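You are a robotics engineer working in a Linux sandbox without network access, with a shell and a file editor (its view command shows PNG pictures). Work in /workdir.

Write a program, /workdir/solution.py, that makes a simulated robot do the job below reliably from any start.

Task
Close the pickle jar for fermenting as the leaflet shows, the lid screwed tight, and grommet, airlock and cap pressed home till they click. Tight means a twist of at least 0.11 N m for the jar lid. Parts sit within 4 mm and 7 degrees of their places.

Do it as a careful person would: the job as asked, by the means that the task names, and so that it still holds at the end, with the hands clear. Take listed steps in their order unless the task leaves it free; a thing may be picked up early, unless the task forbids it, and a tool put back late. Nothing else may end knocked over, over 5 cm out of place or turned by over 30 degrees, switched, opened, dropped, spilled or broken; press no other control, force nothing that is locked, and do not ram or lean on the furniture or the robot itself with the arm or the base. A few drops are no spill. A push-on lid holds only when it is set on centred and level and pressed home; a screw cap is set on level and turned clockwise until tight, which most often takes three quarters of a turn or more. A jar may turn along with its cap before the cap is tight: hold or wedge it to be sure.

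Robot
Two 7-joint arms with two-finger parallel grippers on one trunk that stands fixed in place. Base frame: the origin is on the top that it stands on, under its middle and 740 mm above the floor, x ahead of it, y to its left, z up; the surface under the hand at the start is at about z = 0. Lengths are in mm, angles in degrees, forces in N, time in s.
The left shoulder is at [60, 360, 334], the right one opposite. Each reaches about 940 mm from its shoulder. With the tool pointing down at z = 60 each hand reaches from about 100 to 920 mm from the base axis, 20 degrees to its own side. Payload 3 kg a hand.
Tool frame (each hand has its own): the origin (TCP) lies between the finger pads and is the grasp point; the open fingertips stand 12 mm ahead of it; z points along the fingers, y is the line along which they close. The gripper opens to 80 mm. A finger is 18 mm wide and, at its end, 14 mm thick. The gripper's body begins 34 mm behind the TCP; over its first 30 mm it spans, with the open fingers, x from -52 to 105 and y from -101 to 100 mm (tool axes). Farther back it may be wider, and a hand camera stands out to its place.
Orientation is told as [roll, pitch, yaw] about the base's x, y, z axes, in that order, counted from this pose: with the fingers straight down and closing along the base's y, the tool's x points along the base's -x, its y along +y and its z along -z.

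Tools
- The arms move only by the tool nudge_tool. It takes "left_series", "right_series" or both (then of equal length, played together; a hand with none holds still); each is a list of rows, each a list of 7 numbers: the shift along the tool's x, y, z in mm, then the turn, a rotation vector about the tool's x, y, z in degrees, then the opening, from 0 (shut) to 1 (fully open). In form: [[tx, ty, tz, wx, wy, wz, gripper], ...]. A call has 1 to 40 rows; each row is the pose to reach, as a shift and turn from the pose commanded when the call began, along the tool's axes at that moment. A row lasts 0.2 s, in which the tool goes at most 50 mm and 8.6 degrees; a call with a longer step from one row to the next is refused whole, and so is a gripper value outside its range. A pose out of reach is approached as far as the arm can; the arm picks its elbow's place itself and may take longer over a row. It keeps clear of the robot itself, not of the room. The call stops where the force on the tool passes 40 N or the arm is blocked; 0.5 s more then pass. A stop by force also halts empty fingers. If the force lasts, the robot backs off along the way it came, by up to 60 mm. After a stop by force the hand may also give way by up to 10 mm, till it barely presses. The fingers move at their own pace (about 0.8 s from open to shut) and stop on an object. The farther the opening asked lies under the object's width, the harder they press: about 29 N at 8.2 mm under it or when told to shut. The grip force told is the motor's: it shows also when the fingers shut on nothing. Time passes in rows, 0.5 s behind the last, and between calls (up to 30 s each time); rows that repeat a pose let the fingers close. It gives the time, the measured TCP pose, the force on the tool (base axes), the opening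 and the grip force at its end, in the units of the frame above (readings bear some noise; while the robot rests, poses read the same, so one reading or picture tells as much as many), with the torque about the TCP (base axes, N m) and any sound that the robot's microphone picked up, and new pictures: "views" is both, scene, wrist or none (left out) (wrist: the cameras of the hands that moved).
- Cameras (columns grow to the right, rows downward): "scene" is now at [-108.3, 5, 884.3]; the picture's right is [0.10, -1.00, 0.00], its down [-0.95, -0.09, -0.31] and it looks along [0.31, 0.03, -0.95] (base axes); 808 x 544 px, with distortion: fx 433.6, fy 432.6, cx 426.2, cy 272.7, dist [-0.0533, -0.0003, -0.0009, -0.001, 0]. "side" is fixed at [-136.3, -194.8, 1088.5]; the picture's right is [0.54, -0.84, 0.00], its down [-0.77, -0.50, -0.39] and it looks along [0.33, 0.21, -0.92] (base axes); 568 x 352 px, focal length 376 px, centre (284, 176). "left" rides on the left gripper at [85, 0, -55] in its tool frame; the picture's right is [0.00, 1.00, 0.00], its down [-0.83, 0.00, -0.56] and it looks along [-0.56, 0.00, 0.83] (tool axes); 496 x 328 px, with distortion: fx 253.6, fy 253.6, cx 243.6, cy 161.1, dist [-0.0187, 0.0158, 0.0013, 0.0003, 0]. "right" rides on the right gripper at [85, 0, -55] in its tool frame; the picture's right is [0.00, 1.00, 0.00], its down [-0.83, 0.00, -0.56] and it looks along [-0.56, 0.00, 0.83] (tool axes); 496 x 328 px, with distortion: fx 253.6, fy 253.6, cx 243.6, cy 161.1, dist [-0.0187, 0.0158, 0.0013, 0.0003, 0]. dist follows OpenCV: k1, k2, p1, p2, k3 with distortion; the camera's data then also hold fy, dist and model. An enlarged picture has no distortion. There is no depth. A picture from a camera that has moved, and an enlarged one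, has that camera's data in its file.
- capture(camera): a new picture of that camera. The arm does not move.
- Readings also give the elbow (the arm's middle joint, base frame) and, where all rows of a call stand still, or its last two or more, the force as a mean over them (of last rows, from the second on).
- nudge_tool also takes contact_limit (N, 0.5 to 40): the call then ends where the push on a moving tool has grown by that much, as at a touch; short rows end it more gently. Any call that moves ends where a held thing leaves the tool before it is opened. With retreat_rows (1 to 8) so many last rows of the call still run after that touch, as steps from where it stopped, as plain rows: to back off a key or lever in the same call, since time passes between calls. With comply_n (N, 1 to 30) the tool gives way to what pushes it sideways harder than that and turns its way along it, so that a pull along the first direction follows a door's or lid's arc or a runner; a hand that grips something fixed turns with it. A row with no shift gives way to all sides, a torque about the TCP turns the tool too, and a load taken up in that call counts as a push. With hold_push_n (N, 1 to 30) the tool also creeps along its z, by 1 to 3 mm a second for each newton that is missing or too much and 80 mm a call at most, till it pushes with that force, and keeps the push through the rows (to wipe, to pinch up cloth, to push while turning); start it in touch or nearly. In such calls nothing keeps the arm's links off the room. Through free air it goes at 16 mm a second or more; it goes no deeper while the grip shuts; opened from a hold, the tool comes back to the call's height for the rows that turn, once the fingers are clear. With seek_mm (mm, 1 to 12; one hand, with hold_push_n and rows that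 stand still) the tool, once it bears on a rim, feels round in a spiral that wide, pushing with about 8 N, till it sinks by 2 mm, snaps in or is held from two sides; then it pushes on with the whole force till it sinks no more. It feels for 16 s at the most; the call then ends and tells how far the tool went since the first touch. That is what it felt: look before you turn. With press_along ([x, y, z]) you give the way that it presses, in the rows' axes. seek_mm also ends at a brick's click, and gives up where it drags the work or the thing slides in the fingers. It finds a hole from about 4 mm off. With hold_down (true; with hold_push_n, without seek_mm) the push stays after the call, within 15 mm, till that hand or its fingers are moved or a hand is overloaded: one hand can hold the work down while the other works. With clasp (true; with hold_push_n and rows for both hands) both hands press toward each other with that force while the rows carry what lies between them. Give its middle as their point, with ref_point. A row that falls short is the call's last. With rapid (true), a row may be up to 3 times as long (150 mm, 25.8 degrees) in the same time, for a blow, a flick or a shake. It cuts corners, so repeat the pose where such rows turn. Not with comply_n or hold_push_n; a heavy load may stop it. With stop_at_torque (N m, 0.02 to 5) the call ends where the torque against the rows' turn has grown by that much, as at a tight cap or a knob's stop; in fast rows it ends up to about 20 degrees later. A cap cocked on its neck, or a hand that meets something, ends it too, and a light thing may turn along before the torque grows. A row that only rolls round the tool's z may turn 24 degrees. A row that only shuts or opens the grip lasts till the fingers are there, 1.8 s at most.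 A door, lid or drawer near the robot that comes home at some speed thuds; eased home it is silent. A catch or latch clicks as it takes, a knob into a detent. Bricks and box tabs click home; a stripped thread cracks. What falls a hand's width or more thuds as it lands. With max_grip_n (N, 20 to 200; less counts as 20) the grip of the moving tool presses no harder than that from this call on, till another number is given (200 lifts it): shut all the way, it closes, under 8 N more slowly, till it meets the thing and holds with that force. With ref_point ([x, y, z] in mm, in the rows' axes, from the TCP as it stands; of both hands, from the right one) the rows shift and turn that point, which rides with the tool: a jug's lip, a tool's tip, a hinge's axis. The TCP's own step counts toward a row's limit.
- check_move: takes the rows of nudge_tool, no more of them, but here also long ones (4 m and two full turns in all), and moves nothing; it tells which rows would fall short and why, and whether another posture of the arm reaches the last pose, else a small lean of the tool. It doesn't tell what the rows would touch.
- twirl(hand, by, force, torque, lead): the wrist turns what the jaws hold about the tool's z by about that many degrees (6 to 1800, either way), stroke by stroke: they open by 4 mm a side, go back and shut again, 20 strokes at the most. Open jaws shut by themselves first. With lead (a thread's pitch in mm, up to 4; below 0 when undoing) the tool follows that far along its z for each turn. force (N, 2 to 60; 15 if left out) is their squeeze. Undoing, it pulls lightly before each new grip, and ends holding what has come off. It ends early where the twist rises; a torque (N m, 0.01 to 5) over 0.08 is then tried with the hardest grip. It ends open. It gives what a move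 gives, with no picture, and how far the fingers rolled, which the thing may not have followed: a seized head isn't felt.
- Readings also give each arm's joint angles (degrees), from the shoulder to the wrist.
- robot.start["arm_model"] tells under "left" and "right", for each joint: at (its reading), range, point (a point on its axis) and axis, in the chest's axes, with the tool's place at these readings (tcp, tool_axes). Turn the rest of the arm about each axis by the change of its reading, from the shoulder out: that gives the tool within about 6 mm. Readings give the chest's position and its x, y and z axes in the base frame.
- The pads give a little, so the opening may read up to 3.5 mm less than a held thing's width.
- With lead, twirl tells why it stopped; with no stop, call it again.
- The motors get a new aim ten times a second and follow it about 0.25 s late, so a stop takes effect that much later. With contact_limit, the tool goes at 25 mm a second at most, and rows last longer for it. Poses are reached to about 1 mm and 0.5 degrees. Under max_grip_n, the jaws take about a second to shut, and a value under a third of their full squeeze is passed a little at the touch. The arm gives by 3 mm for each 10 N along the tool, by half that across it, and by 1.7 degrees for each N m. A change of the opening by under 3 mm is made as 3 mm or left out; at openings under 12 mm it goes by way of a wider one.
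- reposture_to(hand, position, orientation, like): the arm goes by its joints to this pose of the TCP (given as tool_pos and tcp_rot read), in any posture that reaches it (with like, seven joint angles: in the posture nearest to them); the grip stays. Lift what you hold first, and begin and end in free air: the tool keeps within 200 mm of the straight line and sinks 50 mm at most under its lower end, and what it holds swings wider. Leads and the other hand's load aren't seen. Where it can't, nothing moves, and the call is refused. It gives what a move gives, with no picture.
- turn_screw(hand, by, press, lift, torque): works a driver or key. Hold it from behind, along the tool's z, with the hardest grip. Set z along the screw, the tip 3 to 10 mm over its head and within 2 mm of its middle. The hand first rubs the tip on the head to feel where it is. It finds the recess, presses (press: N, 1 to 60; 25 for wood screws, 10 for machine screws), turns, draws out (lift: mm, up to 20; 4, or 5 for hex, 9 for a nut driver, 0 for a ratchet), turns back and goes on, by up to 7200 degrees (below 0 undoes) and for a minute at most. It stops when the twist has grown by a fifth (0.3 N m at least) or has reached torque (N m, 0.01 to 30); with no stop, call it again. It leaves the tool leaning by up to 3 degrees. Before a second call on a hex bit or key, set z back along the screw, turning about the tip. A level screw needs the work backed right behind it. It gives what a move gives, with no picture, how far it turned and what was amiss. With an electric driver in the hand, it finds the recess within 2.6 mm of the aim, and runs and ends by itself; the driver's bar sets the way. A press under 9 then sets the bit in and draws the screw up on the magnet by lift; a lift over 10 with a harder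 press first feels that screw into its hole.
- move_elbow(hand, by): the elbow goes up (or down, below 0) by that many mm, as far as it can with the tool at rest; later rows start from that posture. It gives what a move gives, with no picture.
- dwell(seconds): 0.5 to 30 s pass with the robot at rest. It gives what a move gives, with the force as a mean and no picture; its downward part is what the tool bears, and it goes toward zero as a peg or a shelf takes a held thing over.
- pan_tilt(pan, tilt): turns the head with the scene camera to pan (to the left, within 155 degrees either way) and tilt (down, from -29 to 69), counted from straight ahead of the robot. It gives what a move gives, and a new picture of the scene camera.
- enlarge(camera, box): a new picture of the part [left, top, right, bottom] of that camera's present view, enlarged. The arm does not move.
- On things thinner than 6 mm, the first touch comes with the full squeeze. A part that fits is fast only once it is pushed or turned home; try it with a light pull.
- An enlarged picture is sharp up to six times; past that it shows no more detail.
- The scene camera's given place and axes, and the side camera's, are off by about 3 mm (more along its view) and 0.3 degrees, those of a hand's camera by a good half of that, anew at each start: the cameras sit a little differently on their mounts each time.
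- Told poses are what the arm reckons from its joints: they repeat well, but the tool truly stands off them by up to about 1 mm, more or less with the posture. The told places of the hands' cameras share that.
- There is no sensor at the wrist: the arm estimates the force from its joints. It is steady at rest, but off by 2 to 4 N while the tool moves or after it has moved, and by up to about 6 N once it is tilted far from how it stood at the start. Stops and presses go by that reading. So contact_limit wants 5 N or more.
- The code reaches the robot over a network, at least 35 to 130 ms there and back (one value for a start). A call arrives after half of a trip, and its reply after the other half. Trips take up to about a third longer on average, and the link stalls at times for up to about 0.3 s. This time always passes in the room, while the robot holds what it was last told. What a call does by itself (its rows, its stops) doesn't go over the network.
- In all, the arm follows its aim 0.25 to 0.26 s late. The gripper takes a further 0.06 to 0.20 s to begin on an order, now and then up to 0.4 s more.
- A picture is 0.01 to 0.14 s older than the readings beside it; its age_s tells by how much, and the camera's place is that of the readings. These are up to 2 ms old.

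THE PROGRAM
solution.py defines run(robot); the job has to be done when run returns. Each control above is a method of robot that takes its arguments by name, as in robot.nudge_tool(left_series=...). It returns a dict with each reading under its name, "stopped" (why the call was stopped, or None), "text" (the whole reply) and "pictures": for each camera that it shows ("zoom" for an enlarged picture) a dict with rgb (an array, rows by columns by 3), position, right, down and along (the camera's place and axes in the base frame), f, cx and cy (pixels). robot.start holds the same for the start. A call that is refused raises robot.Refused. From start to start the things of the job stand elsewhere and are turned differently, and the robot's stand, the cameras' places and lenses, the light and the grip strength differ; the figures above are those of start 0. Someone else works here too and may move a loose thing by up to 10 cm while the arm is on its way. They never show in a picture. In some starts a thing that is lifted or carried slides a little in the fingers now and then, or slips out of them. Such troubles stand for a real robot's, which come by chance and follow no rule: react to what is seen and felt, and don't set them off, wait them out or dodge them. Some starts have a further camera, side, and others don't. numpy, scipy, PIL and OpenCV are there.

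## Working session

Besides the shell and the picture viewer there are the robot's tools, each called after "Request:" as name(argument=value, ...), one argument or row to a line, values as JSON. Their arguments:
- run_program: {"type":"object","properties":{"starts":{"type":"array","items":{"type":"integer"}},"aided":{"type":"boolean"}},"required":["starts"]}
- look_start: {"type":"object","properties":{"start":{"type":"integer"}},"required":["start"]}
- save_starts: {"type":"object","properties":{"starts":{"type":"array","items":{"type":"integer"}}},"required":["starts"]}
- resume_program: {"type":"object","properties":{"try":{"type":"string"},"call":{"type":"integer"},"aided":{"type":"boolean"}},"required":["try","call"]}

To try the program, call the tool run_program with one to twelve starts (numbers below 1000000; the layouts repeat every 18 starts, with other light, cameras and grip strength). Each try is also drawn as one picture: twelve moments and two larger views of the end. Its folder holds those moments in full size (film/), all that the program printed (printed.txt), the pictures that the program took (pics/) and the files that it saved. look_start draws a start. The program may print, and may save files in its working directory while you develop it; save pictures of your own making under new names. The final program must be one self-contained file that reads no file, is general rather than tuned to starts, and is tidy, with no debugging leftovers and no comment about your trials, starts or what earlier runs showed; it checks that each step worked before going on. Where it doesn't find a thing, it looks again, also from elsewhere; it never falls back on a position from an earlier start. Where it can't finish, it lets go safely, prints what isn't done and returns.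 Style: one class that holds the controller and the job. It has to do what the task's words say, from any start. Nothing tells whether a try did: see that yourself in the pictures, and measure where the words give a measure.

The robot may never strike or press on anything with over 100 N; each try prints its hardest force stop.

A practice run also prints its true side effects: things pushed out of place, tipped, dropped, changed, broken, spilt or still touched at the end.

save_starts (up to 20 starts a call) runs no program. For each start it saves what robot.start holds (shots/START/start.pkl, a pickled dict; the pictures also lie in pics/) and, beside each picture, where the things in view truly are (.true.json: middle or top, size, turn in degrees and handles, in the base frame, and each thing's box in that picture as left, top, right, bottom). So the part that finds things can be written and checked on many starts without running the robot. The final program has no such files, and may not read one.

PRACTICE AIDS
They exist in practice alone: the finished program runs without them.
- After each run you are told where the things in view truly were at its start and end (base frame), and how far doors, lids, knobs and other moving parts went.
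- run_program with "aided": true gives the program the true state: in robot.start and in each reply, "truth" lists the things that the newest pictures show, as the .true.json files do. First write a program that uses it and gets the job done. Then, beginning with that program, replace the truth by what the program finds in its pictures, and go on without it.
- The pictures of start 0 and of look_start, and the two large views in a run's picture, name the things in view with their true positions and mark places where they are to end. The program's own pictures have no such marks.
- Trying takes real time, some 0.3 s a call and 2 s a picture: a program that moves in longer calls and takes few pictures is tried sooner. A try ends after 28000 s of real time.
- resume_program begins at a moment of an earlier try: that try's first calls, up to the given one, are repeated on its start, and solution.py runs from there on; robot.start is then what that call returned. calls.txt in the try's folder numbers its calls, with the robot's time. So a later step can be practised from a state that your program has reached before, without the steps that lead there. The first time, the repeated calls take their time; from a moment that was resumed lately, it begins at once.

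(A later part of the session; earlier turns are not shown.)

```bash
cd /workdir && awk '/^!! insert/{p=1} p{print; n++} n>16{exit}' runs/018_start3/log.txt | grep -v "search\|FIT" | uniq -c | cut -c5-125; echo; awk '/== pick_up weight/{p=1} p{print} /FIT025/{exit}' runs/018_start9/log.txt | cut -c1-135; grep -B14 "== pick_up weight" runs/018_start9/log.txt | grep -c . ; grep -h "repos\|plan" runs/018_start9/log.txt | head -9 | cut -c1-120; cat runs/018_*/log.txt | grep -c REFUSED;  cat runs/018_*/log.txt | grep -c repos.[lr]; grep -h "REFUSED" runs/018_*/log.txt | sort | uniq -c
```

```text
  1 !! insert Trouble('the lid cannot be brought to the jar')
  1 !! mount Trouble('the lid cannot be brought to the jar')
  1 == recover lid
  1 == survey
  1    REFUSED reposture_to it found no way there; nothing moved
  1  162.7 repos r [268.2, -230.7, 462.9] [-0.2, 34.0, 0.2] F [0.0, -0.1, -0.2] Mz 0.15 w 40.7 32.7  
  1    plan ('right', 'park', 110.0, 'room', 74, [-105.3, 49.0, 142.6, 132.6, -0.6, 111.8, 53.4])
  1  167.7 repos r [269.2, 230.0, 462.9] [-0.2, 34.1, 0.1] F [-0.1, -0.6, -0.1] Mz 0.21 w 40.7 32.9  
  1    plan ('right', 'park', 110.0, 'room', 61, [17.8, 38.0, 66.5, 70.7, -0.9, 98.2, 80.8])
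  1 == mount lid
  1 == insert lid
  1  176.8 repos r [135.6, 43.8, 400.0] [0.2, -0.3, 119.6] F [-0.2, 0.1, -1.6] Mz 0.09 w 40.1 31.0  

== pick_up weight
  71.4 nudge r [196.0, 8.2, 257.6] [-0.2, 1.4, 120.3] F [-1.0, 1.9, -0.2] Mz 0.04 w 23.0 0.0  
  73.0 nudge r [196.1, 7.6, 400.2] [0.1, 1.3, 119.8] F [-1.1, -0.3, -1.4] Mz 0.09 w 23.0 0.0  
  77.9 repos r [119.6, -699.2, 763.0] [0.0, 0.1, -80.1] F [-0.9, 1.2, -0.3] Mz -0.05 w 23.0 0.0  
  81.9 repos l [167.2, -200.0, 399.6] [0.1, -14.8, -120.1] F [0.6, 0.7, -1.7] Mz 0.01 w 80.1 0.1  
   plan ('left', 'park', 80.0, 'room', 20, [-17.2, 27.8, 103.7, 116.3, -21.5, 59.3, -25.6])
  83.9 nudge l [166.5, -199.7, 399.6] [0.0, -14.9, -120.1] F [1.2, 0.2, -1.6] Mz -0.02 w 46.1 0.0 {'max_grip_n': 200} 
  87.0 nudge l [56.5, -201.6, 99.5] [0.0, -15.1, -120.0] F [0.1, 0.8, 0.1] Mz 0.03 w 46.1 0.1  
   FIT019 weight [54.6, -206.7, 0.0] moved [2.6, 1.3, 0.0] lean 0.0 q 0.58 err [1.6, 0.3, -0.5] tilt 0
  88.4 nudge l [54.2, -205.9, 55.8] [0.0, -15.1, -120.0] F [-0.5, 1.6, -0.2] Mz 0.03 w 46.1 0.0  
  89.2 nudge l [54.9, -206.4, 55.8] [0.0, -15.1, -120.0] F [-0.8, 1.5, 0.2] Mz 0.06 w 46.1 0.1  
   FIT020 weight [54.2, -206.5, 0.0] moved [-0.4, 0.2, 0.0] lean 0.0 q 0.56 err [1.2, 0.5, -0.5] tilt 0
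  91.3 nudge l [54.4, -207.0, 30.0] [0.0, -14.6, -119.9] F [0.2, 1.8, 0.1] Mz 0.01 w 46.1 0.1 {'contact_limit': 8} 
  92.7 nudge l [54.3, -207.1, 29.8] [0.0, -14.6, -120.0] F [0.3, 2.7, 0.8] Mz 0.01 w 25.3 42.2 {'max_grip_n': 200} 
  94.2 nudge l [54.3, -207.2, 55.9] [0.0, -14.6, -119.9] F [-1.1, 1.6, -0.3] Mz 0.12 w 25.3 41.7  
   FIT021 weight [53.7, -208.2, 25.3] moved [-0.8, -1.5, -0.8] lean 0.9 q 0.48 err [0.8, -0.0, -1.2] tilt 0
== set_down
 101.3 nudge l [56.6, -198.9, 98.8] [-0.1, -15.1, -119.9] F [0.7, 1.3, -1.7] Mz 0.09 w 25.3 41.9  
 104.0 nudge l [166.5, -200.3, 400.5] [0.1, -15.2, -120.1] F [1.4, 1.1, -1.7] Mz -0.03 w 25.3 42.4  
   REFUSED reposture_to it found no way there; nothing moved
 107.8 repos l [340.8, 60.3, 400.4] [0.2, -13.8, -165.0] F [0.1, 0.5, -3.3] Mz 0.02 w 25.3 42.2  
   plan ('left', 'park', 80.0, 'room', 47, [-5.8, -29.5, 39.6, 129.2, 27.7, 85.8, -141.5])
 110.8 nudge l [340.5, 61.2, 99.7] [-0.3, -13.5, -164.8] F [-1.8, 0.0, -0.5] Mz 0.0 w 25.3 42.0  
   FIT023 weight [340.5, 61.4, 69.3] moved [0.6, 0.2, 0.3] lean 0.3 q 0.52 err [-0.5, 0.3, -0.2] tilt 1
 114.4 nudge l [340.3, 59.9, 40.0] [0.1, -12.8, -164.9] F [-2.0, -0.7, 0.7] Mz 0.01 w 25.3 42.4 {'contact_limit': 8} 
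 116.3 nudge l [340.0, 60.1, 30.8] [0.0, -13.3, -165.0] F [-0.2, -0.3, -0.6] Mz -0.06 w 25.3 41.8 {'contact_limit': 6.0} [": the force 
 117.3 nudge l [340.2, 60.1, 31.2] [0.3, -13.5, -165.0] F [-0.1, 0.0, 0.2] Mz 0.02 w 35.4 0.0 {'max_grip_n': 200} 
 118.9 nudge l [340.2, 60.5, 75.0] [-0.2, -13.5, -164.9] F [0.7, -0.1, -1.9] Mz 0.01 w 35.4 0.1  
== pick_up weight
 123.3 nudge l [340.0, 59.9, 101.1] [-0.2, -13.5, -164.9] F [-0.2, 0.8, -0.6] Mz 0.04 w 35.4 0.1  
 125.6 nudge l [340.5, 60.6, 399.8] [0.2, -13.9, -165.2] F [0.1, 0.2, -1.4] Mz 0.06 w 35.4 0.0  
 128.0 repos l [340.4, 59.9, 400.1] [0.1, -0.2, -110.0] F [2.0, 1.3, 0.1] Mz -0.02 w 35.4 0.2  
   plan ('left', 'park', 80.0, 'room', 31, [13.8, -30.6, 28.1, 135.1, 14.5, 73.0, -75.9])
 129.0 nudge l [340.4, 59.8, 400.1] [0.1, -0.2, -110.1] F [1.9, 1.3, 0.0] Mz -0.02 w 46.4 0.0 {'max_grip_n': 200} 
 132.2 nudge l [339.5, 61.6, 97.7] [0.0, 0.1, -110.0] F [2.8, 0.2, 0.6] Mz -0.05 w 46.4 0.1  
   FIT026 weight [340.7, 60.3, 0.0] moved [0.5, 0.1, 0.0] lean 0.0 q 0.60 err [0.7, 1.3, -0.5] tilt 0
 133.6 nudge l [341.4, 60.6, 54.0] [0.0, 0.1, -110.0] F [1.9, 1.2, 0.2] Mz -0.06 w 46.4 0.0  
   FIT027 weight [341.0, 60.5, 0.0] moved [0.3, 0.3, 0.0] lean 0.0 q 0.53 err [1.0, 1.5, -0.5] tilt 0
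 135.8 nudge l [340.5, 60.2, 28.2] [0.0, 0.1, -110.0] F [1.2, 1.4, 0.6] Mz 0.07 w 46.4 0.1 {'contact_limit': 8} 
 137.2 nudge l [340.4, 60.1, 28.3] [0.0, 0.1, -110.0] F [1.3, 1.6, 1.5] Mz 0.06 w 25.5 41.4 {'max_grip_n': 200} 
 138.8 nudge l [340.7, 60.8, 54.3] [0.0, 0.1, -110.0] F [1.0, 1.0, -2.5] Mz 0.03 w 25.5 42.2  
   FIT028 weight [340.7, 60.8, 26.2] moved [-0.1, -0.2, 0.2] lean 1.2 q 0.55 err [0.8, 1.1, -0.3] tilt 0
== insert weight
 140.8 nudge l [340.1, 60.0, 97.5] [-0.1, 0.1, -109.9] F [0.5, 1.0, -1.9] Mz -0.11 w 25.5 41.8  
 143.2 nudge l [340.4, 60.7, 400.1] [-0.1, -0.2, -110.1] F [0.8, 1.1, -1.6] Mz -0.02 w 25.5 42.1  
 145.5 repos l [194.9, 5.2, 399.9] [0.0, 1.3, -119.9] F [0.9, 0.5, -1.3] Mz -0.03 w 25.5 41.9  
   plan ('left', 'park', 80.0, 'room', 51, [70.4, -31.7, -0.7, 139.4, -1.4, 73.2, -49.7])
 147.5 nudge l [195.3, 4.1, 253.0] [0.1, 1.3, -119.8] F [0.9, 1.3, -0.5] Mz -0.07 w 25.5 41.9  
   FIT030 weight [195.9, 5.1, 224.6] moved [0.3, 0.5, -0.3] lean 3.0 q 0.53 err [-0.5, 0.4, 0.1] tilt 1
   FIT031 jar [194.6, 5.4, 0.0] moved [-0.8, 0.0, 0.0] lean 0.0 q 0.51 err [-0.4, 0.4, 0.0] tilt 0
 149.9 nudge l [194.2, 6.0, 228.8] [-0.2, -1.6, -120.0] F [0.5, 0.4, -1.1] Mz 0.05 w 25.5 42.1 {'contact_limit': 8} 
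   FIT032 press [195.4, 6.1, 125.0] moved [0.8, 0.8, -0.0] lean 0.0 q 0.43 err [0.4, 0.1, 0.0] tilt 0
 151.6 nudge l [196.1, 6.6, 211.6] [0.2, -2.1, -120.0] F [1.0, 1.3, -1.5] Mz 0.02 w 25.5 42.1 {'contact_limit': 8} 
 152.4 nudge l [195.7, 5.8, 212.5] [-0.3, -1.5, -120.0] F [0.1, 2.2, -1.2] Mz 0.04 w 25.5 41.9 {'contact_limit': 8} 
   FIT033 press [195.2, 6.1, 125.0] moved [-0.1, -0.0, 0.0] lean 0.0 q 0.41 err [0.2, 0.1, 0.0] tilt 0
   FIT034 weight [195.4, 5.7, 183.9] moved [-0.0, -0.0, -0.1] lean 0.6 q 0.53 err [-0.6, -0.5, -0.6] tilt 2
 153.9 nudge l [195.1, 6.9, 201.4] [0.2, -2.1, -120.0] F [1.2, -0.1, 0.0] Mz 0.06 w 25.5 41.7 {'contact_limit': 8} 
 154.7 nudge l [195.1, 6.9, 201.6] [0.2, -2.1, -120.0] F [1.2, -0.2, 0.1] Mz 0.07 w 25.5 41.9 {'contact_limit': 8} 
 155.4 nudge l [195.7, 6.4, 201.9] [-0.3, -2.0, -119.9] F [0.7, -0.4, -1.2] Mz 0.02 w 25.5 41.9 {'contact_limit': 8} 
 161.0 nudge l [195.8, 5.9, 157.2] [-0.3, -1.9, -120.0] F [-0.4, 2.2, 0.3] Mz -0.04 w 25.5 41.5 {'contact_limit': 6.0} [": the force on
 162.0 nudge l [195.5, 5.9, 157.4] [-0.3, -1.9, -119.9] F [-2.7, 3.0, 1.3] Mz -0.04 w 33.2 0.1 {'max_grip_n': 200} 
 163.7 nudge l [196.2, 6.3, 207.4] [-0.3, -2.0, -119.9] F [0.7, 0.6, -0.2] Mz 0.03 w 35.5 0.1  
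== inspect left weight
   FIT035 weight [194.9, 5.2, 128.0] moved [-0.3, -0.8, -0.0] lean 0.0 q 0.50 err [-0.1, 0.2, 0.5] tilt 0
== mount lid
== pick_up lid
 167.1 nudge l [194.8, 5.8, 253.1] [0.1, 1.1, -120.5] F [2.2, 1.2, 0.3] Mz -0.02 w 35.5 0.0  
 168.7 nudge l [195.3, 4.0, 399.9] [-0.2, 1.3, -120.0] F [-0.9, 1.9, -1.0] Mz 0.01 w 35.5 0.0  
 173.6 repos l [119.8, 699.2, 762.5] [-0.1, 0.0, 80.1] F [2.2, 0.3, 0.0] Mz 0.04 w 35.5 0.0  
 178.0 repos r [172.1, 192.2, 399.9] [0.0, -0.1, 110.0] F [-1.1, 2.8, -0.5] Mz 0.04 w 23.0 0.1  
   plan ('right', 'park', 80.0, 'room', 21, [20.7, 0.9, 57.9, 107.8, -0.8, 71.7, -31.1])
 179.7 nudge r [173.9, 191.9, 400.3] [0.0, 0.0, 110.2] F [-2.0, 1.6, -0.9] Mz -0.06 w 63.9 0.1 {'max_grip_n': 200} 
 182.9 nudge r [63.9, 192.1, 100.3] [0.0, 0.2, 109.6] F [-0.3, 2.2, 0.2] Mz 0.0 w 63.9 0.1  
   FIT038 lid [66.6, 192.5, 0.0] moved [2.6, 0.5, 0.0] lean 0.0 q 0.63 err [1.6, -0.5, 0.0] tilt 0
 184.3 nudge r [67.3, 192.3, 56.7] [0.0, -0.3, 110.2] F [-0.5, 1.3, -0.6] Mz 0.07 w 63.9 0.1  
   FIT039 lid [66.9, 192.8, 0.0] moved [0.3, 0.3, 0.0] lean 0.0 q 0.58 err [1.9, -0.2, 0.0] tilt 0
 186.4 nudge r [66.5, 192.7, 31.3] [-0.2, 0.1, 110.1] F [-0.7, 1.1, 0.2] Mz 0.01 w 63.9 0.1 {'contact_limit': 8} 
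 188.0 nudge r [66.1, 192.9, 31.3] [-0.2, 0.1, 110.2] F [0.5, 0.8, 0.3] Mz -0.01 w 41.1 41.8 {'max_grip_n': 200} 
 189.6 nudge r [66.5, 193.3, 58.2] [-0.2, 0.2, 110.2] F [-1.6, 1.9, -1.5] Mz -0.06 w 41.1 41.8  
   FIT040 lid [66.7, 193.2, 26.7] moved [-0.2, 0.4, -0.2] lean 0.2 q 0.54 err [0.6, -0.8, -0.3] tilt 0
== insert lid
 193.1 nudge r [64.4, 192.1, 100.0] [0.4, -0.2, 109.6] F [-2.1, 3.6, -2.4] Mz -0.05 w 41.1 42.0  
 195.5 nudge r [172.6, 192.1, 401.1] [-0.3, 0.1, 110.2] F [-0.7, 2.9, -1.3] Mz 0.01 w 41.1 42.1  
 197.8 repos r [194.4, 5.2, 400.1] [0.0, -0.1, 120.1] F [-0.8, 3.4, 0.0] Mz 0.01 w 41.1 42.1  
   plan ('right', 'park', 80.0, 'room', 60, [69.9, -30.4, -0.1, 138.5, -0.1, 72.0, -50.1])
 199.8 nudge r [195.1, 5.4, 256.6] [-0.1, 0.5, 120.0] F [-0.6, 1.5, 0.5] Mz -0.04 w 41.1 42.3  
   FIT042 lid [195.3, 5.1, 224.9] moved [0.0, -0.1, -0.2] lean 1.0 q 0.51 err [1.2, -0.7, -0.1] tilt 0
   FIT043 jar [195.5, 5.5, 0.0] moved [0.9, 0.1, 0.0] lean 0.0 q 0.53 err [0.5, 0.5, 0.0] tilt 0
 202.1 nudge r [195.2, 5.1, 231.8] [-0.1, -0.6, 120.0] F [-1.0, 1.5, 0.2] Mz 0.07 w 41.1 41.7 {'contact_limit': 8} 
   FIT044 jar [195.2, 5.2, 0.0] moved [-0.3, -0.3, 0.0] lean 0.0 q 0.48 err [0.2, 0.2, 0.0] tilt 0
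 203.8 nudge r [195.2, 4.8, 215.0] [0.0, -0.5, 120.0] F [-2.0, 1.0, -0.2] Mz 0.01 w 41.1 41.6 {'contact_limit': 8} 
   FIT045 jar [195.1, 5.2, 0.0] moved [-0.1, -0.0, 0.0] lean 0.0 q 0.47 err [0.1, 0.2, 0.0] tilt 0
   FIT046 lid [195.0, 5.2, 183.4] moved [-0.2, 0.3, 0.1] lean 0.7 q 0.51 err [1.1, 0.0, -0.6] tilt 1
 205.3 nudge r [195.4, 5.4, 204.7] [0.0, 0.1, 120.0] F [-0.5, 0.7, -1.1] Mz -0.01 w 41.1 41.9 {'contact_limit': 8} 
 207.4 nudge r [194.8, 4.4, 194.7] [-0.1, 0.1, 120.0] F [-1.9, -2.1, 0.2] Mz -0.03 w 41.1 41.6 {'contact_limit': 6.0} [": the force on 
== screw_lid right
 214.7 nudge r [195.0, 5.7, 194.0] [-0.3, 0.1, 45.1] F [-6.4, -3.6, 17.1] Mz -0.01 w 41.1 42.2 {'hold_push_n': 18.0, 'stop_at_torque': 
 215.6 nudge r [195.1, 5.6, 194.0] [-0.3, 0.1, 45.0] F [-5.3, -2.0, 6.5] Mz 0.06 w 41.1 41.9  
 217.4 nudge r [194.4, 5.2, 193.9] [-0.3, -0.1, 45.0] F [-0.9, 1.4, -1.8] Mz 0.0 w 51.2 0.0 {'max_grip_n': 200} 
 218.6 nudge r [195.8, 6.3, 216.9] [0.1, 0.5, 45.0] F [-1.1, 1.6, -1.5] Mz -0.03 w 51.2 0.1  
 219.4 nudge r [195.2, 5.5, 219.8] [-0.4, 0.4, 45.0] F [-1.4, 1.5, -0.2] Mz 0.09 w 51.2 0.2  
 224.6 nudge r [194.9, 5.2, 219.6] [-0.1, 0.7, -165.0] F [-1.5, 1.5, -1.3] Mz 0.01 w 51.2 0.0  
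   FIT047 lid [195.3, 5.7, 162.6] moved [0.2, 0.5, 0.2] lean 0.0 q 0.54 err [1.3, 0.7, 0.6] tilt 0
 225.6 nudge r [195.5, 5.9, 207.2] [0.2, 0.3, -165.1] F [-1.3, 3.3, -1.2] Mz 0.17 w 51.2 0.1  
 226.7 nudge r [195.7, 5.9, 195.2] [0.1, -0.4, -164.6] F [-2.2, 2.2, 0.4] Mz 0.02 w 51.2 0.0 {'contact_limit': 8} 
 228.1 nudge r [195.6, 5.7, 195.3] [0.1, -0.4, -164.6] F [-2.2, 2.0, 0.4] Mz 0.0 w 41.1 41.6 {'max_grip_n': 200} 
 237.1 nudge r [194.4, 5.4, 193.8] [0.2, 0.0, 45.5] F [-6.8, -3.1, 17.6] Mz -0.01 w 41.1 42.1 {'hold_push_n': 18.0, 'stop_at_torque': 0
 238.0 nudge r [194.1, 5.0, 193.7] [0.3, -0.1, 45.5] F [-5.3, 0.0, 7.5] Mz -0.03 w 41.1 42.5  
 239.4 nudge r [193.8, 4.9, 193.5] [0.2, -0.2, 45.5] F [-1.3, 0.9, -0.7] Mz -0.08 w 51.2 0.1 {'max_grip_n': 200} 
 240.6 nudge r [196.0, 6.0, 216.8] [0.2, 0.3, 45.5] F [-0.9, 2.6, -1.5] Mz -0.06 w 51.2 0.0  
 241.3 nudge r [194.8, 5.9, 220.1] [0.2, 0.3, 45.5] F [-1.7, 1.4, -1.9] Mz -0.06 w 51.2 0.0  
 246.5 nudge r [194.3, 5.5, 219.7] [0.1, 0.3, -165.0] F [-0.6, 1.6, -0.7] Mz -0.07 w 51.2 0.0  
   FIT048 lid [195.4, 6.0, 160.8] moved [0.3, 0.9, -0.3] lean 0.0 q 0.55 err [1.4, 0.0, -0.2] tilt 0
 247.5 nudge r [195.6, 5.5, 205.6] [0.1, 0.3, -165.2] F [-1.2, 1.4, 0.0] Mz 0.07 w 51.2 0.1  
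 248.6 nudge r [195.1, 6.6, 193.7] [0.1, 0.3, -165.2] F [-0.8, 1.7, -0.6] Mz 0.05 w 51.2 0.1 {'contact_limit': 8} 
 250.5 nudge r [195.6, 5.9, 193.2] [-0.4, -0.1, -165.2] F [0.3, 1.1, -0.6] Mz -0.04 w 40.6 42.0 {'max_grip_n': 200} 
 261.1 nudge r [195.1, 7.2, 192.2] [-0.1, -0.4, 44.9] F [-7.0, -4.6, 21.0] Mz 0.04 w 40.6 41.5 {'hold_push_n': 18.0, 'stop_at_torque': 
 262.0 nudge r [195.2, 6.4, 192.3] [0.0, -0.1, 44.9] F [-4.5, 0.3, 4.7] Mz 0.01 w 40.6 41.8  
 263.8 nudge r [194.6, 6.6, 191.5] [-0.1, -0.3, 44.8] F [-0.1, 1.7, -1.7] Mz 0.11 w 50.7 0.0 {'max_grip_n': 200} 
 265.0 nudge r [195.7, 6.7, 216.2] [-0.1, -0.3, 44.8] F [-0.8, 2.4, -1.9] Mz 0.04 w 50.7 0.1  
 270.2 nudge r [195.9, 7.9, 216.6] [0.2, 0.0, -164.9] F [-1.1, 0.9, -1.1] Mz 0.08 w 50.7 0.0  
   FIT049 lid [195.2, 6.6, 159.5] moved [0.1, 1.5, -0.3] lean 0.0 q 0.54 err [1.2, 0.6, 0.5] tilt 0
 271.2 nudge r [194.9, 6.4, 203.9] [0.2, 0.0, -165.0] F [-1.7, 0.1, 0.6] Mz 0.09 w 50.7 0.0  
 272.4 nudge r [195.8, 6.3, 191.5] [0.2, 0.0, -165.0] F [-2.0, 1.5, -1.2] Mz 0.09 w 50.7 0.2 {'contact_limit': 8} 
 273.8 nudge r [195.7, 6.6, 191.7] [-0.1, 0.4, -165.0] F [-2.0, 1.1, -0.8] Mz 0.11 w 40.5 41.3 {'max_grip_n': 200} 
 282.4 nudge r [194.3, 6.6, 190.2] [-0.1, 0.0, 45.3] F [-7.6, -3.4, 16.8] Mz 0.06 w 40.5 41.7 {'hold_push_n': 18.0, 'stop_at_torque': 0
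 283.3 nudge r [194.6, 6.7, 190.3] [-0.1, 0.0, 45.2] F [-6.7, -1.2, 6.9] Mz -0.11 w 40.5 42.0  
 285.1 nudge r [193.2, 6.0, 190.0] [-0.3, -0.4, 45.2] F [-1.3, 2.6, -1.0] Mz -0.03 w 50.5 0.1 {'max_grip_n': 200} 
 286.3 nudge r [196.5, 6.5, 213.5] [0.1, 0.2, 45.2] F [-0.8, 1.0, -0.9] Mz -0.05 w 50.5 0.0  
 287.1 nudge r [195.0, 7.2, 216.5] [0.1, 0.1, 45.2] F [-1.8, 2.1, 0.3] Mz 0.02 w 50.5 0.0  
 292.2 nudge r [194.7, 6.8, 216.3] [0.3, 0.3, -164.7] F [-0.6, 1.7, -1.2] Mz 0.07 w 50.5 0.0  
   FIT050 lid [194.8, 7.2, 157.4] moved [-0.3, 2.0, -0.6] lean 0.0 q 0.54 err [0.8, 0.2, 0.4] tilt 0
 293.2 nudge r [194.7, 7.1, 201.8] [-0.1, 0.0, -164.9] F [-1.1, 1.7, 0.0] Mz -0.04 w 50.5 0.1  
 294.4 nudge r [195.1, 7.3, 189.5] [-0.2, 0.0, -165.4] F [-1.3, 1.2, 0.5] Mz 0.03 w 50.5 0.0 {'contact_limit': 8} 
 295.8 nudge r [195.1, 7.3, 189.7] [-0.2, 0.0, -165.4] F [-1.5, 1.0, 0.5] Mz 0.05 w 41.0 41.9 {'max_grip_n': 200} 
 298.9 nudge r [195.1, 7.0, 189.5] [-0.2, 0.0, -179.5] F [-1.5, 1.6, -0.6] Mz -0.07 w 41.0 41.5 {'hold_push_n': 18.0, 'stop_at_torque':
 299.8 nudge r [195.1, 7.0, 189.4] [-0.2, 0.0, -179.4] F [-1.8, 2.1, -0.8] Mz 0.1 w 50.8 0.0 {'max_grip_n': 200} 
 301.0 nudge r [195.1, 6.9, 215.8] [-0.2, 0.0, -179.5] F [-1.4, 4.0, -1.7] Mz -0.02 w 50.8 0.1  
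 302.2 nudge r [195.2, 6.9, 215.4] [0.1, 0.3, -164.8] F [-1.7, 1.2, -0.3] Mz 0.02 w 50.8 0.1  
   FIT051 lid [194.8, 7.1, 156.9] moved [-0.3, 1.9, -0.3] lean 0.0 q 0.55 err [0.8, 0.1, -0.1] tilt 0
 303.2 nudge r [194.5, 7.9, 201.7] [0.1, 0.2, -165.0] F [-0.5, 0.2, 1.4] Mz -0.04 w 50.8 0.1  
 304.0 nudge r [194.6, 7.7, 201.9] [0.1, 0.3, -165.0] F [-0.6, 0.3, 1.2] Mz -0.03 w 50.8 0.1  
 305.3 nudge r [195.3, 6.8, 188.6] [0.0, -0.2, -164.9] F [-1.1, 1.2, -0.2] Mz 0.08 w 50.8 0.2 {'contact_limit': 8} 
 306.8 nudge r [195.1, 7.0, 188.8] [0.0, -0.1, -165.0] F [0.5, 4.4, -1.7] Mz 0.11 w 41.1 41.5 {'max_grip_n': 200} 
 309.3 nudge r [194.9, 7.0, 187.3] [0.0, -0.2, -177.4] F [-3.2, 0.5, 0.1] Mz 0.04 w 40.5 39.2 {'hold_push_n': 18.0, 'stop_at_torque': 0
< truncated lines 159-243 >
... -1.3] Mz -0.01 w 31.8 41.8  
 409.6 nudge r [347.4, -133.3, 400.5] [-0.2, -0.2, 79.8] F [-0.9, 2.4, -2.0] Mz 0.12 w 31.8 41.9  
 411.2 repos r [193.2, 7.2, 399.9] [-0.1, 0.0, 119.9] F [1.1, -0.2, -0.8] Mz -0.05 w 31.8 41.7  
   plan ('right', 'park', 80.0, 'room', 61, [70.1, -30.3, -0.0, 138.4, -0.1, 71.9, -49.9])
 412.6 nudge r [193.9, 6.1, 322.7] [0.0, 0.1, 120.1] F [-2.4, 0.8, -2.0] Mz -0.01 w 31.8 41.9  
   FIT073 airlock [194.3, 5.4, 255.4] moved [0.2, -0.3, -0.2] lean 0.4 q 0.48 err [0.2, 0.6, 0.4] tilt 0
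   FIT074 lid [193.4, 7.2, 157.0] moved [-0.5, 0.9, 0.0] lean 0.0 q 0.53 err [0.4, 0.2, 0.0] tilt 0
 414.9 nudge r [193.3, 7.3, 297.3] [0.2, -0.3, 120.1] F [-1.0, 1.7, -1.0] Mz 0.1 w 31.8 42.3 {'contact_limit': 8} 
   FIT075 grommet [193.7, 7.0, 182.0] moved [0.3, -0.2, 0.0] lean 0.0 q 0.68 err [0.7, 0.0, -0.5] tilt 0
 416.6 nudge r [193.3, 7.3, 282.4] [0.2, -0.3, 120.1] F [-2.5, 1.9, -1.8] Mz 0.05 w 31.8 42.2 {'contact_limit': 8} 
   FIT076 grommet [193.6, 7.2, 182.0] moved [-0.1, 0.1, 0.0] lean 0.0 q 0.66 err [0.6, 0.2, -0.5] tilt 0
   FIT077 airlock [193.0, 7.3, 215.0] moved [-0.3, 0.5, -0.1] lean 0.3 q 0.42 err [0.2, 0.3, 0.0] tilt 0
 418.2 nudge r [193.7, 6.8, 270.1] [-0.5, 0.0, 120.1] F [-1.4, 2.2, -0.7] Mz -0.02 w 31.8 41.8 {'contact_limit': 8} 
 419.0 nudge r [193.7, 6.7, 271.2] [0.2, -0.3, 120.2] F [-3.1, 1.1, -2.0] Mz 0.02 w 31.8 42.1 {'contact_limit': 8} 
 419.8 nudge r [193.8, 7.9, 270.2] [0.0, 0.2, 120.2] F [-2.0, 2.9, -2.9] Mz 0.04 w 31.8 42.0 {'contact_limit': 8} 
 420.5 nudge r [193.7, 7.7, 271.3] [0.2, -0.3, 120.1] F [0.0, 2.1, -0.9] Mz 0.07 w 31.8 41.3 {'contact_limit': 8} 
 423.8 nudge r [193.7, 7.9, 250.2] [0.2, -0.2, 120.1] F [-2.3, 2.3, 0.3] Mz 0.0 w 31.8 41.7 {'contact_limit': 6.0} [": the force on the
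 424.9 nudge r [193.7, 8.0, 250.1] [0.3, -0.2, 120.1] F [-2.9, 1.1, 5.0] Mz -0.02 w 31.8 42.6  
 426.1 nudge r [193.5, 8.0, 249.9] [0.1, -0.2, 120.1] F [-2.4, 0.3, 11.3] Mz -0.02 w 31.8 42.1  
 427.3 nudge r [193.5, 8.3, 249.7] [0.4, -0.1, 120.1] F [-4.2, -3.9, 17.9] Mz 0.06 w 31.8 42.4  
 428.5 nudge r [193.4, 8.2, 249.4] [0.3, -0.2, 120.1] F [-1.9, -3.1, 23.1] Mz 0.0 w 31.8 42.0  ['heard: snap']
 429.4 nudge r [193.7, 7.6, 248.6] [0.3, -0.3, 120.1] F [-5.0, 0.4, 7.1] Mz 0.03 w 31.8 41.9  
 430.8 nudge r [193.6, 7.6, 248.5] [0.2, -0.3, 120.1] F [-1.1, 1.2, -0.8] Mz 0.02 w 41.8 0.0 {'max_grip_n': 200} 
 432.6 nudge r [193.3, 7.5, 296.4] [0.2, -0.3, 120.1] F [-0.3, 0.0, -0.9] Mz -0.03 w 41.8 0.1  
 433.4 nudge r [193.0, 9.0, 299.8] [0.2, -0.3, 120.1] F [-0.4, 1.2, -1.3] Mz -0.07 w 41.8 0.0  
== inspect right airlock
   FIT078 airlock [193.3, 7.5, 181.5] moved [-0.2, 0.4, -1.5] lean 0.0 q 0.57 err [0.3, 0.5, 0.5] tilt 0
== mount bell
== pick_up bell
 436.1 nudge r [193.4, 6.8, 322.4] [0.0, 0.2, 119.6] F [-0.3, 0.7, -2.6] Mz 0.01 w 41.8 0.1  
 437.1 nudge r [193.7, 6.0, 400.0] [0.0, 0.2, 120.1] F [0.1, 0.8, -1.4] Mz -0.04 w 41.8 0.1  
 438.8 repos l [-57.4, 683.3, 762.6] [0.0, -0.2, 109.9] F [1.8, 1.2, 0.2] Mz 0.0 w 35.5 0.2  
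 441.1 repos r [307.5, 257.2, 399.3] [0.2, 0.0, 120.2] F [-1.5, 1.2, -0.6] Mz 0.07 w 41.8 0.1  
   plan ('right', 'park', 110.0, 'room', 18, [70.3, 19.8, -2.7, 81.8, 0.9, 78.4, -52.4])
 442.0 nudge r [307.8, 257.4, 399.7] [0.1, -0.1, 120.2] F [-1.6, 1.6, -0.9] Mz 0.12 w 41.8 0.0 {'max_grip_n': 200} 
 445.0 nudge r [197.4, 257.7, 112.9] [0.1, 0.0, 119.7] F [-2.4, 1.6, -0.2] Mz 0.12 w 41.8 0.0  
   FIT081 bell [198.5, 255.6, 0.0] moved [1.0, -1.9, 0.0] lean 0.0 q 0.64 err [1.5, -0.4, -0.5] tilt 0
 446.3 nudge r [199.3, 255.7, 69.0] [-0.2, 0.0, 120.2] F [-0.6, 1.6, -1.0] Mz 0.07 w 41.8 0.1  
   FIT082 bell [198.5, 255.4, 0.0] moved [-0.0, -0.2, 0.0] lean 0.0 q 0.57 err [1.5, -0.6, -0.5] tilt 0
 448.5 nudge r [198.8, 255.2, 42.7] [-0.2, -0.1, 120.2] F [-0.5, 0.9, -1.4] Mz 0.01 w 41.8 0.0 {'contact_limit': 8} 
 450.8 nudge r [198.7, 255.2, 43.0] [0.2, 0.1, 119.7] F [-2.2, 1.7, -1.4] Mz 0.1 w 21.2 19.8 {'max_grip_n': 20} 
 452.4 nudge r [198.7, 255.7, 69.3] [0.2, 0.1, 119.7] F [-0.2, 1.3, -0.3] Mz 0.04 w 21.2 20.1  
   FIT083 bell [198.5, 255.7, 26.7] moved [0.2, -0.3, 0.4] lean 1.3 q 0.57 err [1.8, -1.7, 0.2] tilt 0
== insert bell
 456.1 nudge r [197.4, 257.1, 113.3] [-0.2, 0.0, 120.2] F [-0.9, 2.1, -0.2] Mz 0.03 w 21.2 20.1  
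 458.5 nudge r [306.8, 257.5, 398.8] [-0.1, 0.0, 120.2] F [-1.4, 1.2, -1.0] Mz 0.03 w 21.2 19.8  
 460.8 repos r [193.0, 7.7, 399.6] [-0.1, 1.3, 120.0] F [-1.9, 1.2, -1.3] Mz 0.1 w 21.2 20.1  
   plan ('right', 'park', 110.0, 'room', 61, [71.0, -29.5, -0.4, 137.7, -1.3, 72.8, -48.9])
 462.0 nudge r [192.6, 7.9, 362.7] [-0.1, 1.4, 120.1] F [-1.9, 1.1, -0.9] Mz 0.04 w 21.2 20.3  
   FIT085 bell [193.1, 7.2, 318.2] moved [-0.0, 0.0, -1.9] lean 7.8 q 0.59 err [-0.4, 1.7, -1.5] tilt 1
   FIT086 lid [194.6, 6.6, 157.0] moved [1.0, -0.5, 0.0] lean 0.0 q 0.57 err [1.6, -0.4, 0.0] tilt 0
 464.1 nudge r [197.2, 2.2, 339.7] [0.2, -6.2, 120.1] F [-0.6, 3.0, -1.0] Mz 0.07 w 21.2 20.2 {'contact_limit': 8} 
   FIT087 airlock [194.2, 6.1, 183.0] moved [-0.4, -0.5, 0.0] lean 0.0 q 0.56 err [1.2, -0.9, 2.0] tilt 0
 465.8 nudge r [196.8, 1.8, 323.0] [0.2, -6.2, 120.1] F [-1.2, 2.5, -1.2] Mz 0.05 w 21.2 20.2 {'contact_limit': 8} 
   FIT088 airlock [194.1, 6.1, 183.0] moved [-0.1, -0.0, 0.0] lean 0.0 q 0.54 err [1.1, -0.9, 2.0] tilt 0
   FIT089 bell [193.9, 6.5, 279.7] moved [-0.2, 0.4, 0.9] lean 5.9 q 0.63 err [0.1, -0.4, -0.9] tilt 6
 467.4 nudge r [195.0, 5.2, 311.5] [-0.5, -0.5, 120.1] F [-1.3, 1.1, -0.3] Mz 0.07 w 21.2 20.2 {'contact_limit': 8} 
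 468.2 nudge r [195.0, 5.1, 311.5] [0.3, -0.2, 120.1] F [-1.4, 0.8, -0.4] Mz 0.12 w 21.2 20.2 {'contact_limit': 8} 
 472.2 nudge r [194.7, 5.3, 280.1] [0.2, -0.2, 120.1] F [-1.9, 0.7, -1.0] Mz 0.07 w 21.2 20.6 {'contact_limit': 6.0} 
 473.1 nudge r [194.7, 5.3, 280.0] [0.2, -0.2, 120.1] F [-1.8, 0.8, -0.9] Mz 0.07 w 31.3 0.2 {'max_grip_n': 200} 
 475.0 nudge r [194.3, 4.5, 329.8] [0.2, -0.3, 120.1] F [-1.3, 2.0, -2.2] Mz 0.11 w 31.3 0.1  
== inspect right bell
   FIT090 bell [194.1, 6.1, 219.0] moved [0.0, 0.0, 0.0] lean 0.0 q 0.00 err [1.1, -0.9, 1.5] tilt 0
!! inspect Trouble('the bell does not sit in its place')
!! mount Trouble('the bell does not sit in its place')
== recover bell
 475.9 nudge r [193.3, 8.0, 363.3] [0.0, 1.3, 120.0] F [-2.2, 2.2, -1.7] Mz 0.02 w 31.3 0.0  
 476.6 nudge r [193.2, 8.1, 399.9] [0.0, 1.3, 120.1] F [-0.6, 0.4, -1.1] Mz 0.02 w 31.3 0.0  
== survey
 484.9 repos r [270.7, -230.0, 469.0] [0.1, 33.9, 0.0] F [-2.4, 3.6, -1.8] Mz 0.02 w 31.3 0.2  
   plan ('right', 'park', 110.0, 'room', 74, [-105.0, 48.5, 142.7, 131.3, -0.3, 112.6, 53.5])
 491.2 repos r [271.0, 230.3, 468.8] [0.0, 34.1, 0.1] F [-1.6, 3.1, -0.6] Mz 0.05 w 31.3 0.0  
   plan ('right', 'park', 110.0, 'room', 61, [18.7, 38.4, 66.2, 68.7, -1.1, 99.5, 81.1])
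   search jar 4 [200.0, 12.0, 0.0] 0.31 err [7.0, 5.0, 0.0] tilt 0
   search cap 4 [180.0, -357.5, 0.0] 0.65 err [-2.0, -1.5, -0.5] tilt 0
   search bell 4 [-15.0, -200.0, 0.0] 0.01 err [-208.0, -207.0, -217.5] tilt 0
 498.1 repos r [383.8, -477.0, 763.3] [-0.2, 0.0, -20.0] F [-2.7, 2.1, -2.2] Mz 0.03 w 31.3 0.0  
 501.9 repos l [490.6, 260.3, 469.1] [0.0, 34.0, 0.0] F [-0.7, -0.5, -1.1] Mz -0.04 w 35.5 0.2  
   plan ('left', 'park', 20.0, 'room', 75, [-68.3, 10.6, 84.7, 94.6, 0.1, 116.9, 19.4])
   search jar 7 [200.0, 12.0, 0.0] 0.34 err [7.0, 5.0, 0.0] tilt 0
   search cap 7 [180.0, -357.5, 0.0] 0.65 err [-2.0, -1.5, -0.5] tilt 0
   search bell 7 [-15.0, -200.0, 0.0] 0.02 err [-208.0, -207.0, -217.5] tilt 0
 509.1 repos l [383.4, 477.3, 763.0] [0.0, 0.0, 19.7] F [1.2, 1.9, -0.7] Mz -0.14 w 35.5 0.1  
 512.9 repos r [490.6, -259.8, 468.6] [0.0, 34.1, 0.1] F [-0.2, 3.4, -0.3] Mz 0.0 w 31.3 0.1  
   plan ('right', 'park', 20.0, 'room', 75, [-68.2, 10.7, 84.6, 94.5, 0.1, 116.9, 19.5])
   search jar 10 [200.0, 12.0, 0.0] 0.34 err [7.0, 5.0, 0.0] tilt 0
   search cap 10 [180.0, -357.5, 0.0] 0.68 err [-2.0, -1.5, -0.5] tilt 0
   search bell 10 [-15.0, -200.0, 0.0] 0.02 err [-208.0, -207.0, -217.5] tilt 0
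 519.5 repos r [370.5, 0.5, 468.9] [-0.4, 33.9, -0.1] F [-0.5, 2.2, -1.2] Mz 0.07 w 31.3 0.0  
   plan ('right', 'park', 20.0, 'room', 70, [-41.1, 28.0, 97.1, 98.2, 1.7, 103.3, 61.5])
   search jar 13 [200.0, 12.0, 0.0] 0.34 err [7.0, 5.0, 0.0] tilt 0
   search cap 13 [180.0, -357.5, 0.0] 0.69 err [-2.0, -1.5, -0.5] tilt 0
   search bell 13 [-15.0, -205.0, 0.0] 0.02 err [-208.0, -212.0, -217.5] tilt 0
 528.2 repos r [383.3, -478.2, 763.6] [-0.1, 0.1, -19.9] F [-2.9, 2.9, -1.5] Mz 0.09 w 31.3 0.1  
 533.1 repos l [340.7, 480.2, 468.8] [0.1, 34.3, 0.1] F [-0.3, 0.2, -1.3] Mz 0.03 w 35.5 0.1  
   plan ('left', 'park', 20.0, 'room', 62, [104.6, 37.4, -135.6, 121.7, 2.7, 113.3, -42.9])
   search jar 16 [200.0, 12.0, 0.0] 0.35 err [7.0, 5.0, 0.0] tilt 0
   search cap 16 [180.0, -357.5, 0.0] 0.68 err [-2.0, -1.5, -0.5] tilt 0
   search bell 16 [-15.0, -202.5, 0.0] 0.02 err [-208.0, -209.5, -217.5] tilt 0
!! survey Trouble('not found: bell')
!! recover Trouble('not found: bell')
== recover bell
== survey
 545.5 repos l [271.4, -229.7, 468.6] [0.4, 34.0, 0.2] F [-0.9, 0.0, -1.2] Mz 0.06 w 35.5 0.1  
   plan ('left', 'park', 20.0, 'room', 61, [18.5, 38.3, 66.3, 69.0, -1.0, 99.4, 81.1])
 551.5 repos l [271.1, 230.7, 469.4] [0.0, 34.0, -0.1] F [-1.4, -0.1, -0.8] Mz 0.12 w 35.5 0.1  
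   plan ('left', 'park', 20.0, 'room', 74, [-105.2, 48.5, 142.7, 131.3, -0.3, 112.6, 53.4])
   search jar 4 [200.0, 12.0, 0.0] 0.31 err [7.0, 5.0, 0.0] tilt 0
   search cap 4 [182.5, -352.5, 0.0] 0.63 err [0.5, 3.5, -0.5] tilt 0
   search bell 4 [-17.5, -227.5, 0.0] 0.01 err [-210.5, -234.5, -217.5] tilt 0
 556.4 repos l [490.8, 260.0, 469.2] [0.0, 34.0, 0.0] F [-0.3, 0.7, -0.7] Mz -0.02 w 35.5 0.0  
   plan ('left', 'park', 20.0, 'room', 75, [-68.3, 10.6, 84.7, 94.6, 0.1, 116.9, 19.4])
   search jar 7 [200.0, 12.0, 0.0] 0.34 err [7.0, 5.0, 0.0] tilt 0
   search cap 7 [182.5, -352.5, 0.0] 0.63 err [0.5, 3.5, -0.5] tilt 0
   search bell 7 [-15.0, -202.5, 0.0] 0.01 err [-208.0, -209.5, -217.5] tilt 0
 563.1 repos l [383.0, 477.7, 763.5] [-0.1, 0.2, 20.0] F [1.5, 1.1, 0.7] Mz -0.09 w 35.5 0.2  
 566.2 repos r [491.2, -259.6, 468.6] [0.1, 33.8, -0.1] F [-3.0, 2.5, -0.6] Mz 0.03 w 31.3 0.0  
   plan ('right', 'park', 20.0, 'room', 75, [-68.2, 10.7, 84.6, 94.5, 0.1, 116.9, 19.5])
   search jar 10 [200.0, 12.0, 0.0] 0.35 err [7.0, 5.0, 0.0] tilt 0
   search cap 10 [180.0, -355.0, 0.0] 0.67 err [-2.0, 1.0, -0.5] tilt 0
   search bell 10 [-15.0, -200.0, 0.0] 0.02 err [-208.0, -207.0, -217.5] tilt 0
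 572.2 repos r [369.7, 0.8, 469.0] [-0.5, 33.7, -0.1] F [-1.4, 2.5, 0.6] Mz 0.0 w 31.3 0.0  
   plan ('right', 'park', 20.0, 'room', 70, [-41.1, 28.0, 97.1, 98.2, 1.7, 103.3, 61.5])
   search jar 13 [200.0, 12.0, 0.0] 0.34 err [7.0, 5.0, 0.0] tilt 0
   search cap 13 [180.0, -357.5, 0.0] 0.65 err [-2.0, -1.5, -0.5] tilt 0
   search bell 13 [-15.0, -202.5, 0.0] 0.02 err [-208.0, -209.5, -217.5] tilt 0
 580.1 repos r [383.6, -478.3, 763.2] [0.0, -0.1, -19.8] F [-0.3, 2.2, -2.3] Mz -0.04 w 31.3 0.2  
 585.4 repos l [340.9, 480.6, 469.0] [-0.2, 34.0, -0.2] F [-0.1, -0.2, -0.6] Mz -0.02 w 35.5 0.1  
   plan ('left', 'park', 20.0, 'room', 62, [104.6, 37.4, -135.6, 121.7, 2.7, 113.3, -42.9])
   search jar 16 [200.0, 12.0, 0.0] 0.35 err [7.0, 5.0, 0.0] tilt 0
   search cap 16 [180.0, -357.5, 0.0] 0.64 err [-2.0, -1.5, -0.5] tilt 0
   search bell 16 [-15.0, -202.5, 0.0] 0.02 err [-208.0, -209.5, -217.5] tilt 0
!! survey Trouble('not found: bell')
!! recover Trouble('not found: bell')
== recover bell
== survey
 597.6 repos l [270.7, -229.6, 468.8] [-0.1, 34.1, -0.1] F [-0.4, -0.7, 0.0] Mz -0.09 w 35.5 0.0  
   plan ('left', 'park', 20.0, 'room', 61, [18.5, 38.3, 66.3, 69.0, -1.0, 99.4, 81.1])
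 603.2 repos l [270.9, 230.5, 469.2] [0.0, 34.1, 0.1] F [-0.3, 0.6, -0.9] Mz 0.08 w 35.5 0.0  
   plan ('left', 'park', 20.0, 'room', 74, [-105.2, 48.5, 142.7, 131.3, -0.3, 112.6, 53.4])
   search jar 4 [200.0, 12.0, 0.0] 0.31 err [7.0, 5.0, 0.0] tilt 0
   search cap 4 [182.5, -352.5, 0.0] 0.63 err [0.5, 3.5, -0.5] tilt 0
   search bell 4 [-17.5, -235.0, 0.0] 0.01 err [-210.5, -242.0, -217.5] tilt 0
 608.3 repos l [491.1, 260.1, 469.3] [-0.2, 34.1, 0.0] F [-1.6, -0.9, -1.3] Mz -0.05 w 35.5 0.0  
   plan ('left', 'park', 20.0, 'room', 75, [-68.3, 10.6, 84.7, 94.6, 0.1, 116.9, 19.4])
   search jar 7 [200.0, 12.0, 0.0] 0.34 err [7.0, 5.0, 0.0] tilt 0
   search cap 7 [182.5, -352.5, 0.0] 0.63 err [0.5, 3.5, -0.5] tilt 0
   search bell 7 [-15.0, -202.5, 0.0] 0.02 err [-208.0, -209.5, -217.5] tilt 0
 615.0 repos l [382.9, 478.4, 763.8] [0.0, 0.0, 20.1] F [0.6, 2.2, 0.7] Mz -0.14 w 35.5 0.1  
 618.1 repos r [490.6, -260.0, 468.8] [-0.3, 34.1, -0.3] F [-2.1, 2.6, -1.1] Mz 0.0 w 31.3 0.1  
   plan ('right', 'park', 20.0, 'room', 75, [-68.2, 10.7, 84.6, 94.5, 0.1, 116.9, 19.5])
   search jar 10 [200.0, 12.0, 0.0] 0.34 err [7.0, 5.0, 0.0] tilt 0
   search cap 10 [180.0, -355.0, 0.0] 0.67 err [-2.0, 1.0, -0.5] tilt 0
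   search bell 10 [-15.0, -202.5, 0.0] 0.02 err [-208.0, -209.5, -217.5] tilt 0
 624.1 repos r [370.7, 0.2, 469.5] [-0.2, 34.0, -0.2] F [-0.4, 2.2, -2.2] Mz -0.02 w 31.3 0.1  
   plan ('right', 'park', 20.0, 'room', 70, [-41.1, 28.0, 97.1, 98.2, 1.7, 103.3, 61.5])
   search jar 13 [200.0, 12.0, 0.0] 0.34 err [7.0, 5.0, 0.0] tilt 0
   search cap 13 [180.0, -355.0, 0.0] 0.68 err [-2.0, 1.0, -0.5] tilt 0
   search bell 13 [-15.0, -202.5, 0.0] 0.02 err [-208.0, -209.5, -217.5] tilt 0
 632.3 repos r [383.2, -477.7, 763.2] [0.0, -0.2, -19.8] F [-0.8, 2.2, -1.0] Mz 0.03 w 31.3 0.0  
 637.4 repos l [341.1, 480.2, 469.1] [0.2, 34.1, 0.2] F [-1.1, -0.7, -1.5] Mz 0.03 w 35.5 0.0  
   plan ('left', 'park', 20.0, 'room', 62, [104.6, 37.4, -135.6, 121.7, 2.7, 113.3, -42.9])
   search jar 16 [200.0, 12.0, 0.0] 0.35 err [7.0, 5.0, 0.0] tilt 0
   search cap 16 [180.0, -355.0, 0.0] 0.66 err [-2.0, 1.0, -0.5] tilt 0
   search bell 16 [-15.0, -202.5, 0.0] 0.02 err [-208.0, -209.5, -217.5] tilt 0
!! survey Trouble('not found: bell')
!! recover Trouble('not found: bell')
31
   6.8 repos l [384.8, 477.7, 762.3] [0.1, 0.1, 19.8] F [0.9, 1.5, -1.2] Mz -0.06 w 80.1 0.0  
  11.5 repos r [270.7, -229.7, 469.6] [0.1, 33.9, 0.1] F [-0.6, 3.3, 1.5] Mz 0.01 w 80.1 0.0  
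   plan ('right', 'park', 20.0, 'room', 74, [-105.0, 48.5, 142.7, 131.3, -0.3, 112.6, 53.5])
  17.0 repos r [270.4, 230.7, 469.2] [-0.1, 34.0, 0.2] F [-2.3, 0.7, 1.0] Mz -0.01 w 80.1 0.1  
   plan ('right', 'park', 20.0, 'room', 61, [18.7, 38.4, 66.2, 68.7, -1.1, 99.5, 81.1])
  30.1 repos r [188.3, 131.8, 399.9] [-0.2, -0.2, -110.1] F [-1.7, 2.1, -1.7] Mz -0.03 w 80.1 0.1  
   plan ('right', 'park', 20.0, 'room', 22, [75.4, -9.2, 0.0, 118.9, 0.0, 70.3, -174.6])
  51.4 repos r [196.0, 8.2, 399.5] [0.1, 1.2, 120.4] F [-1.3, 2.2, -1.1] Mz 0.11 w 12.9 41.5  
   plan ('right', 'park', 20.0, 'room', 60, [70.8, -29.5, -0.5, 137.7, -1.1, 72.5, -49.3])
47
305
     47    REFUSED reposture_to it found no way there; nothing moved
```

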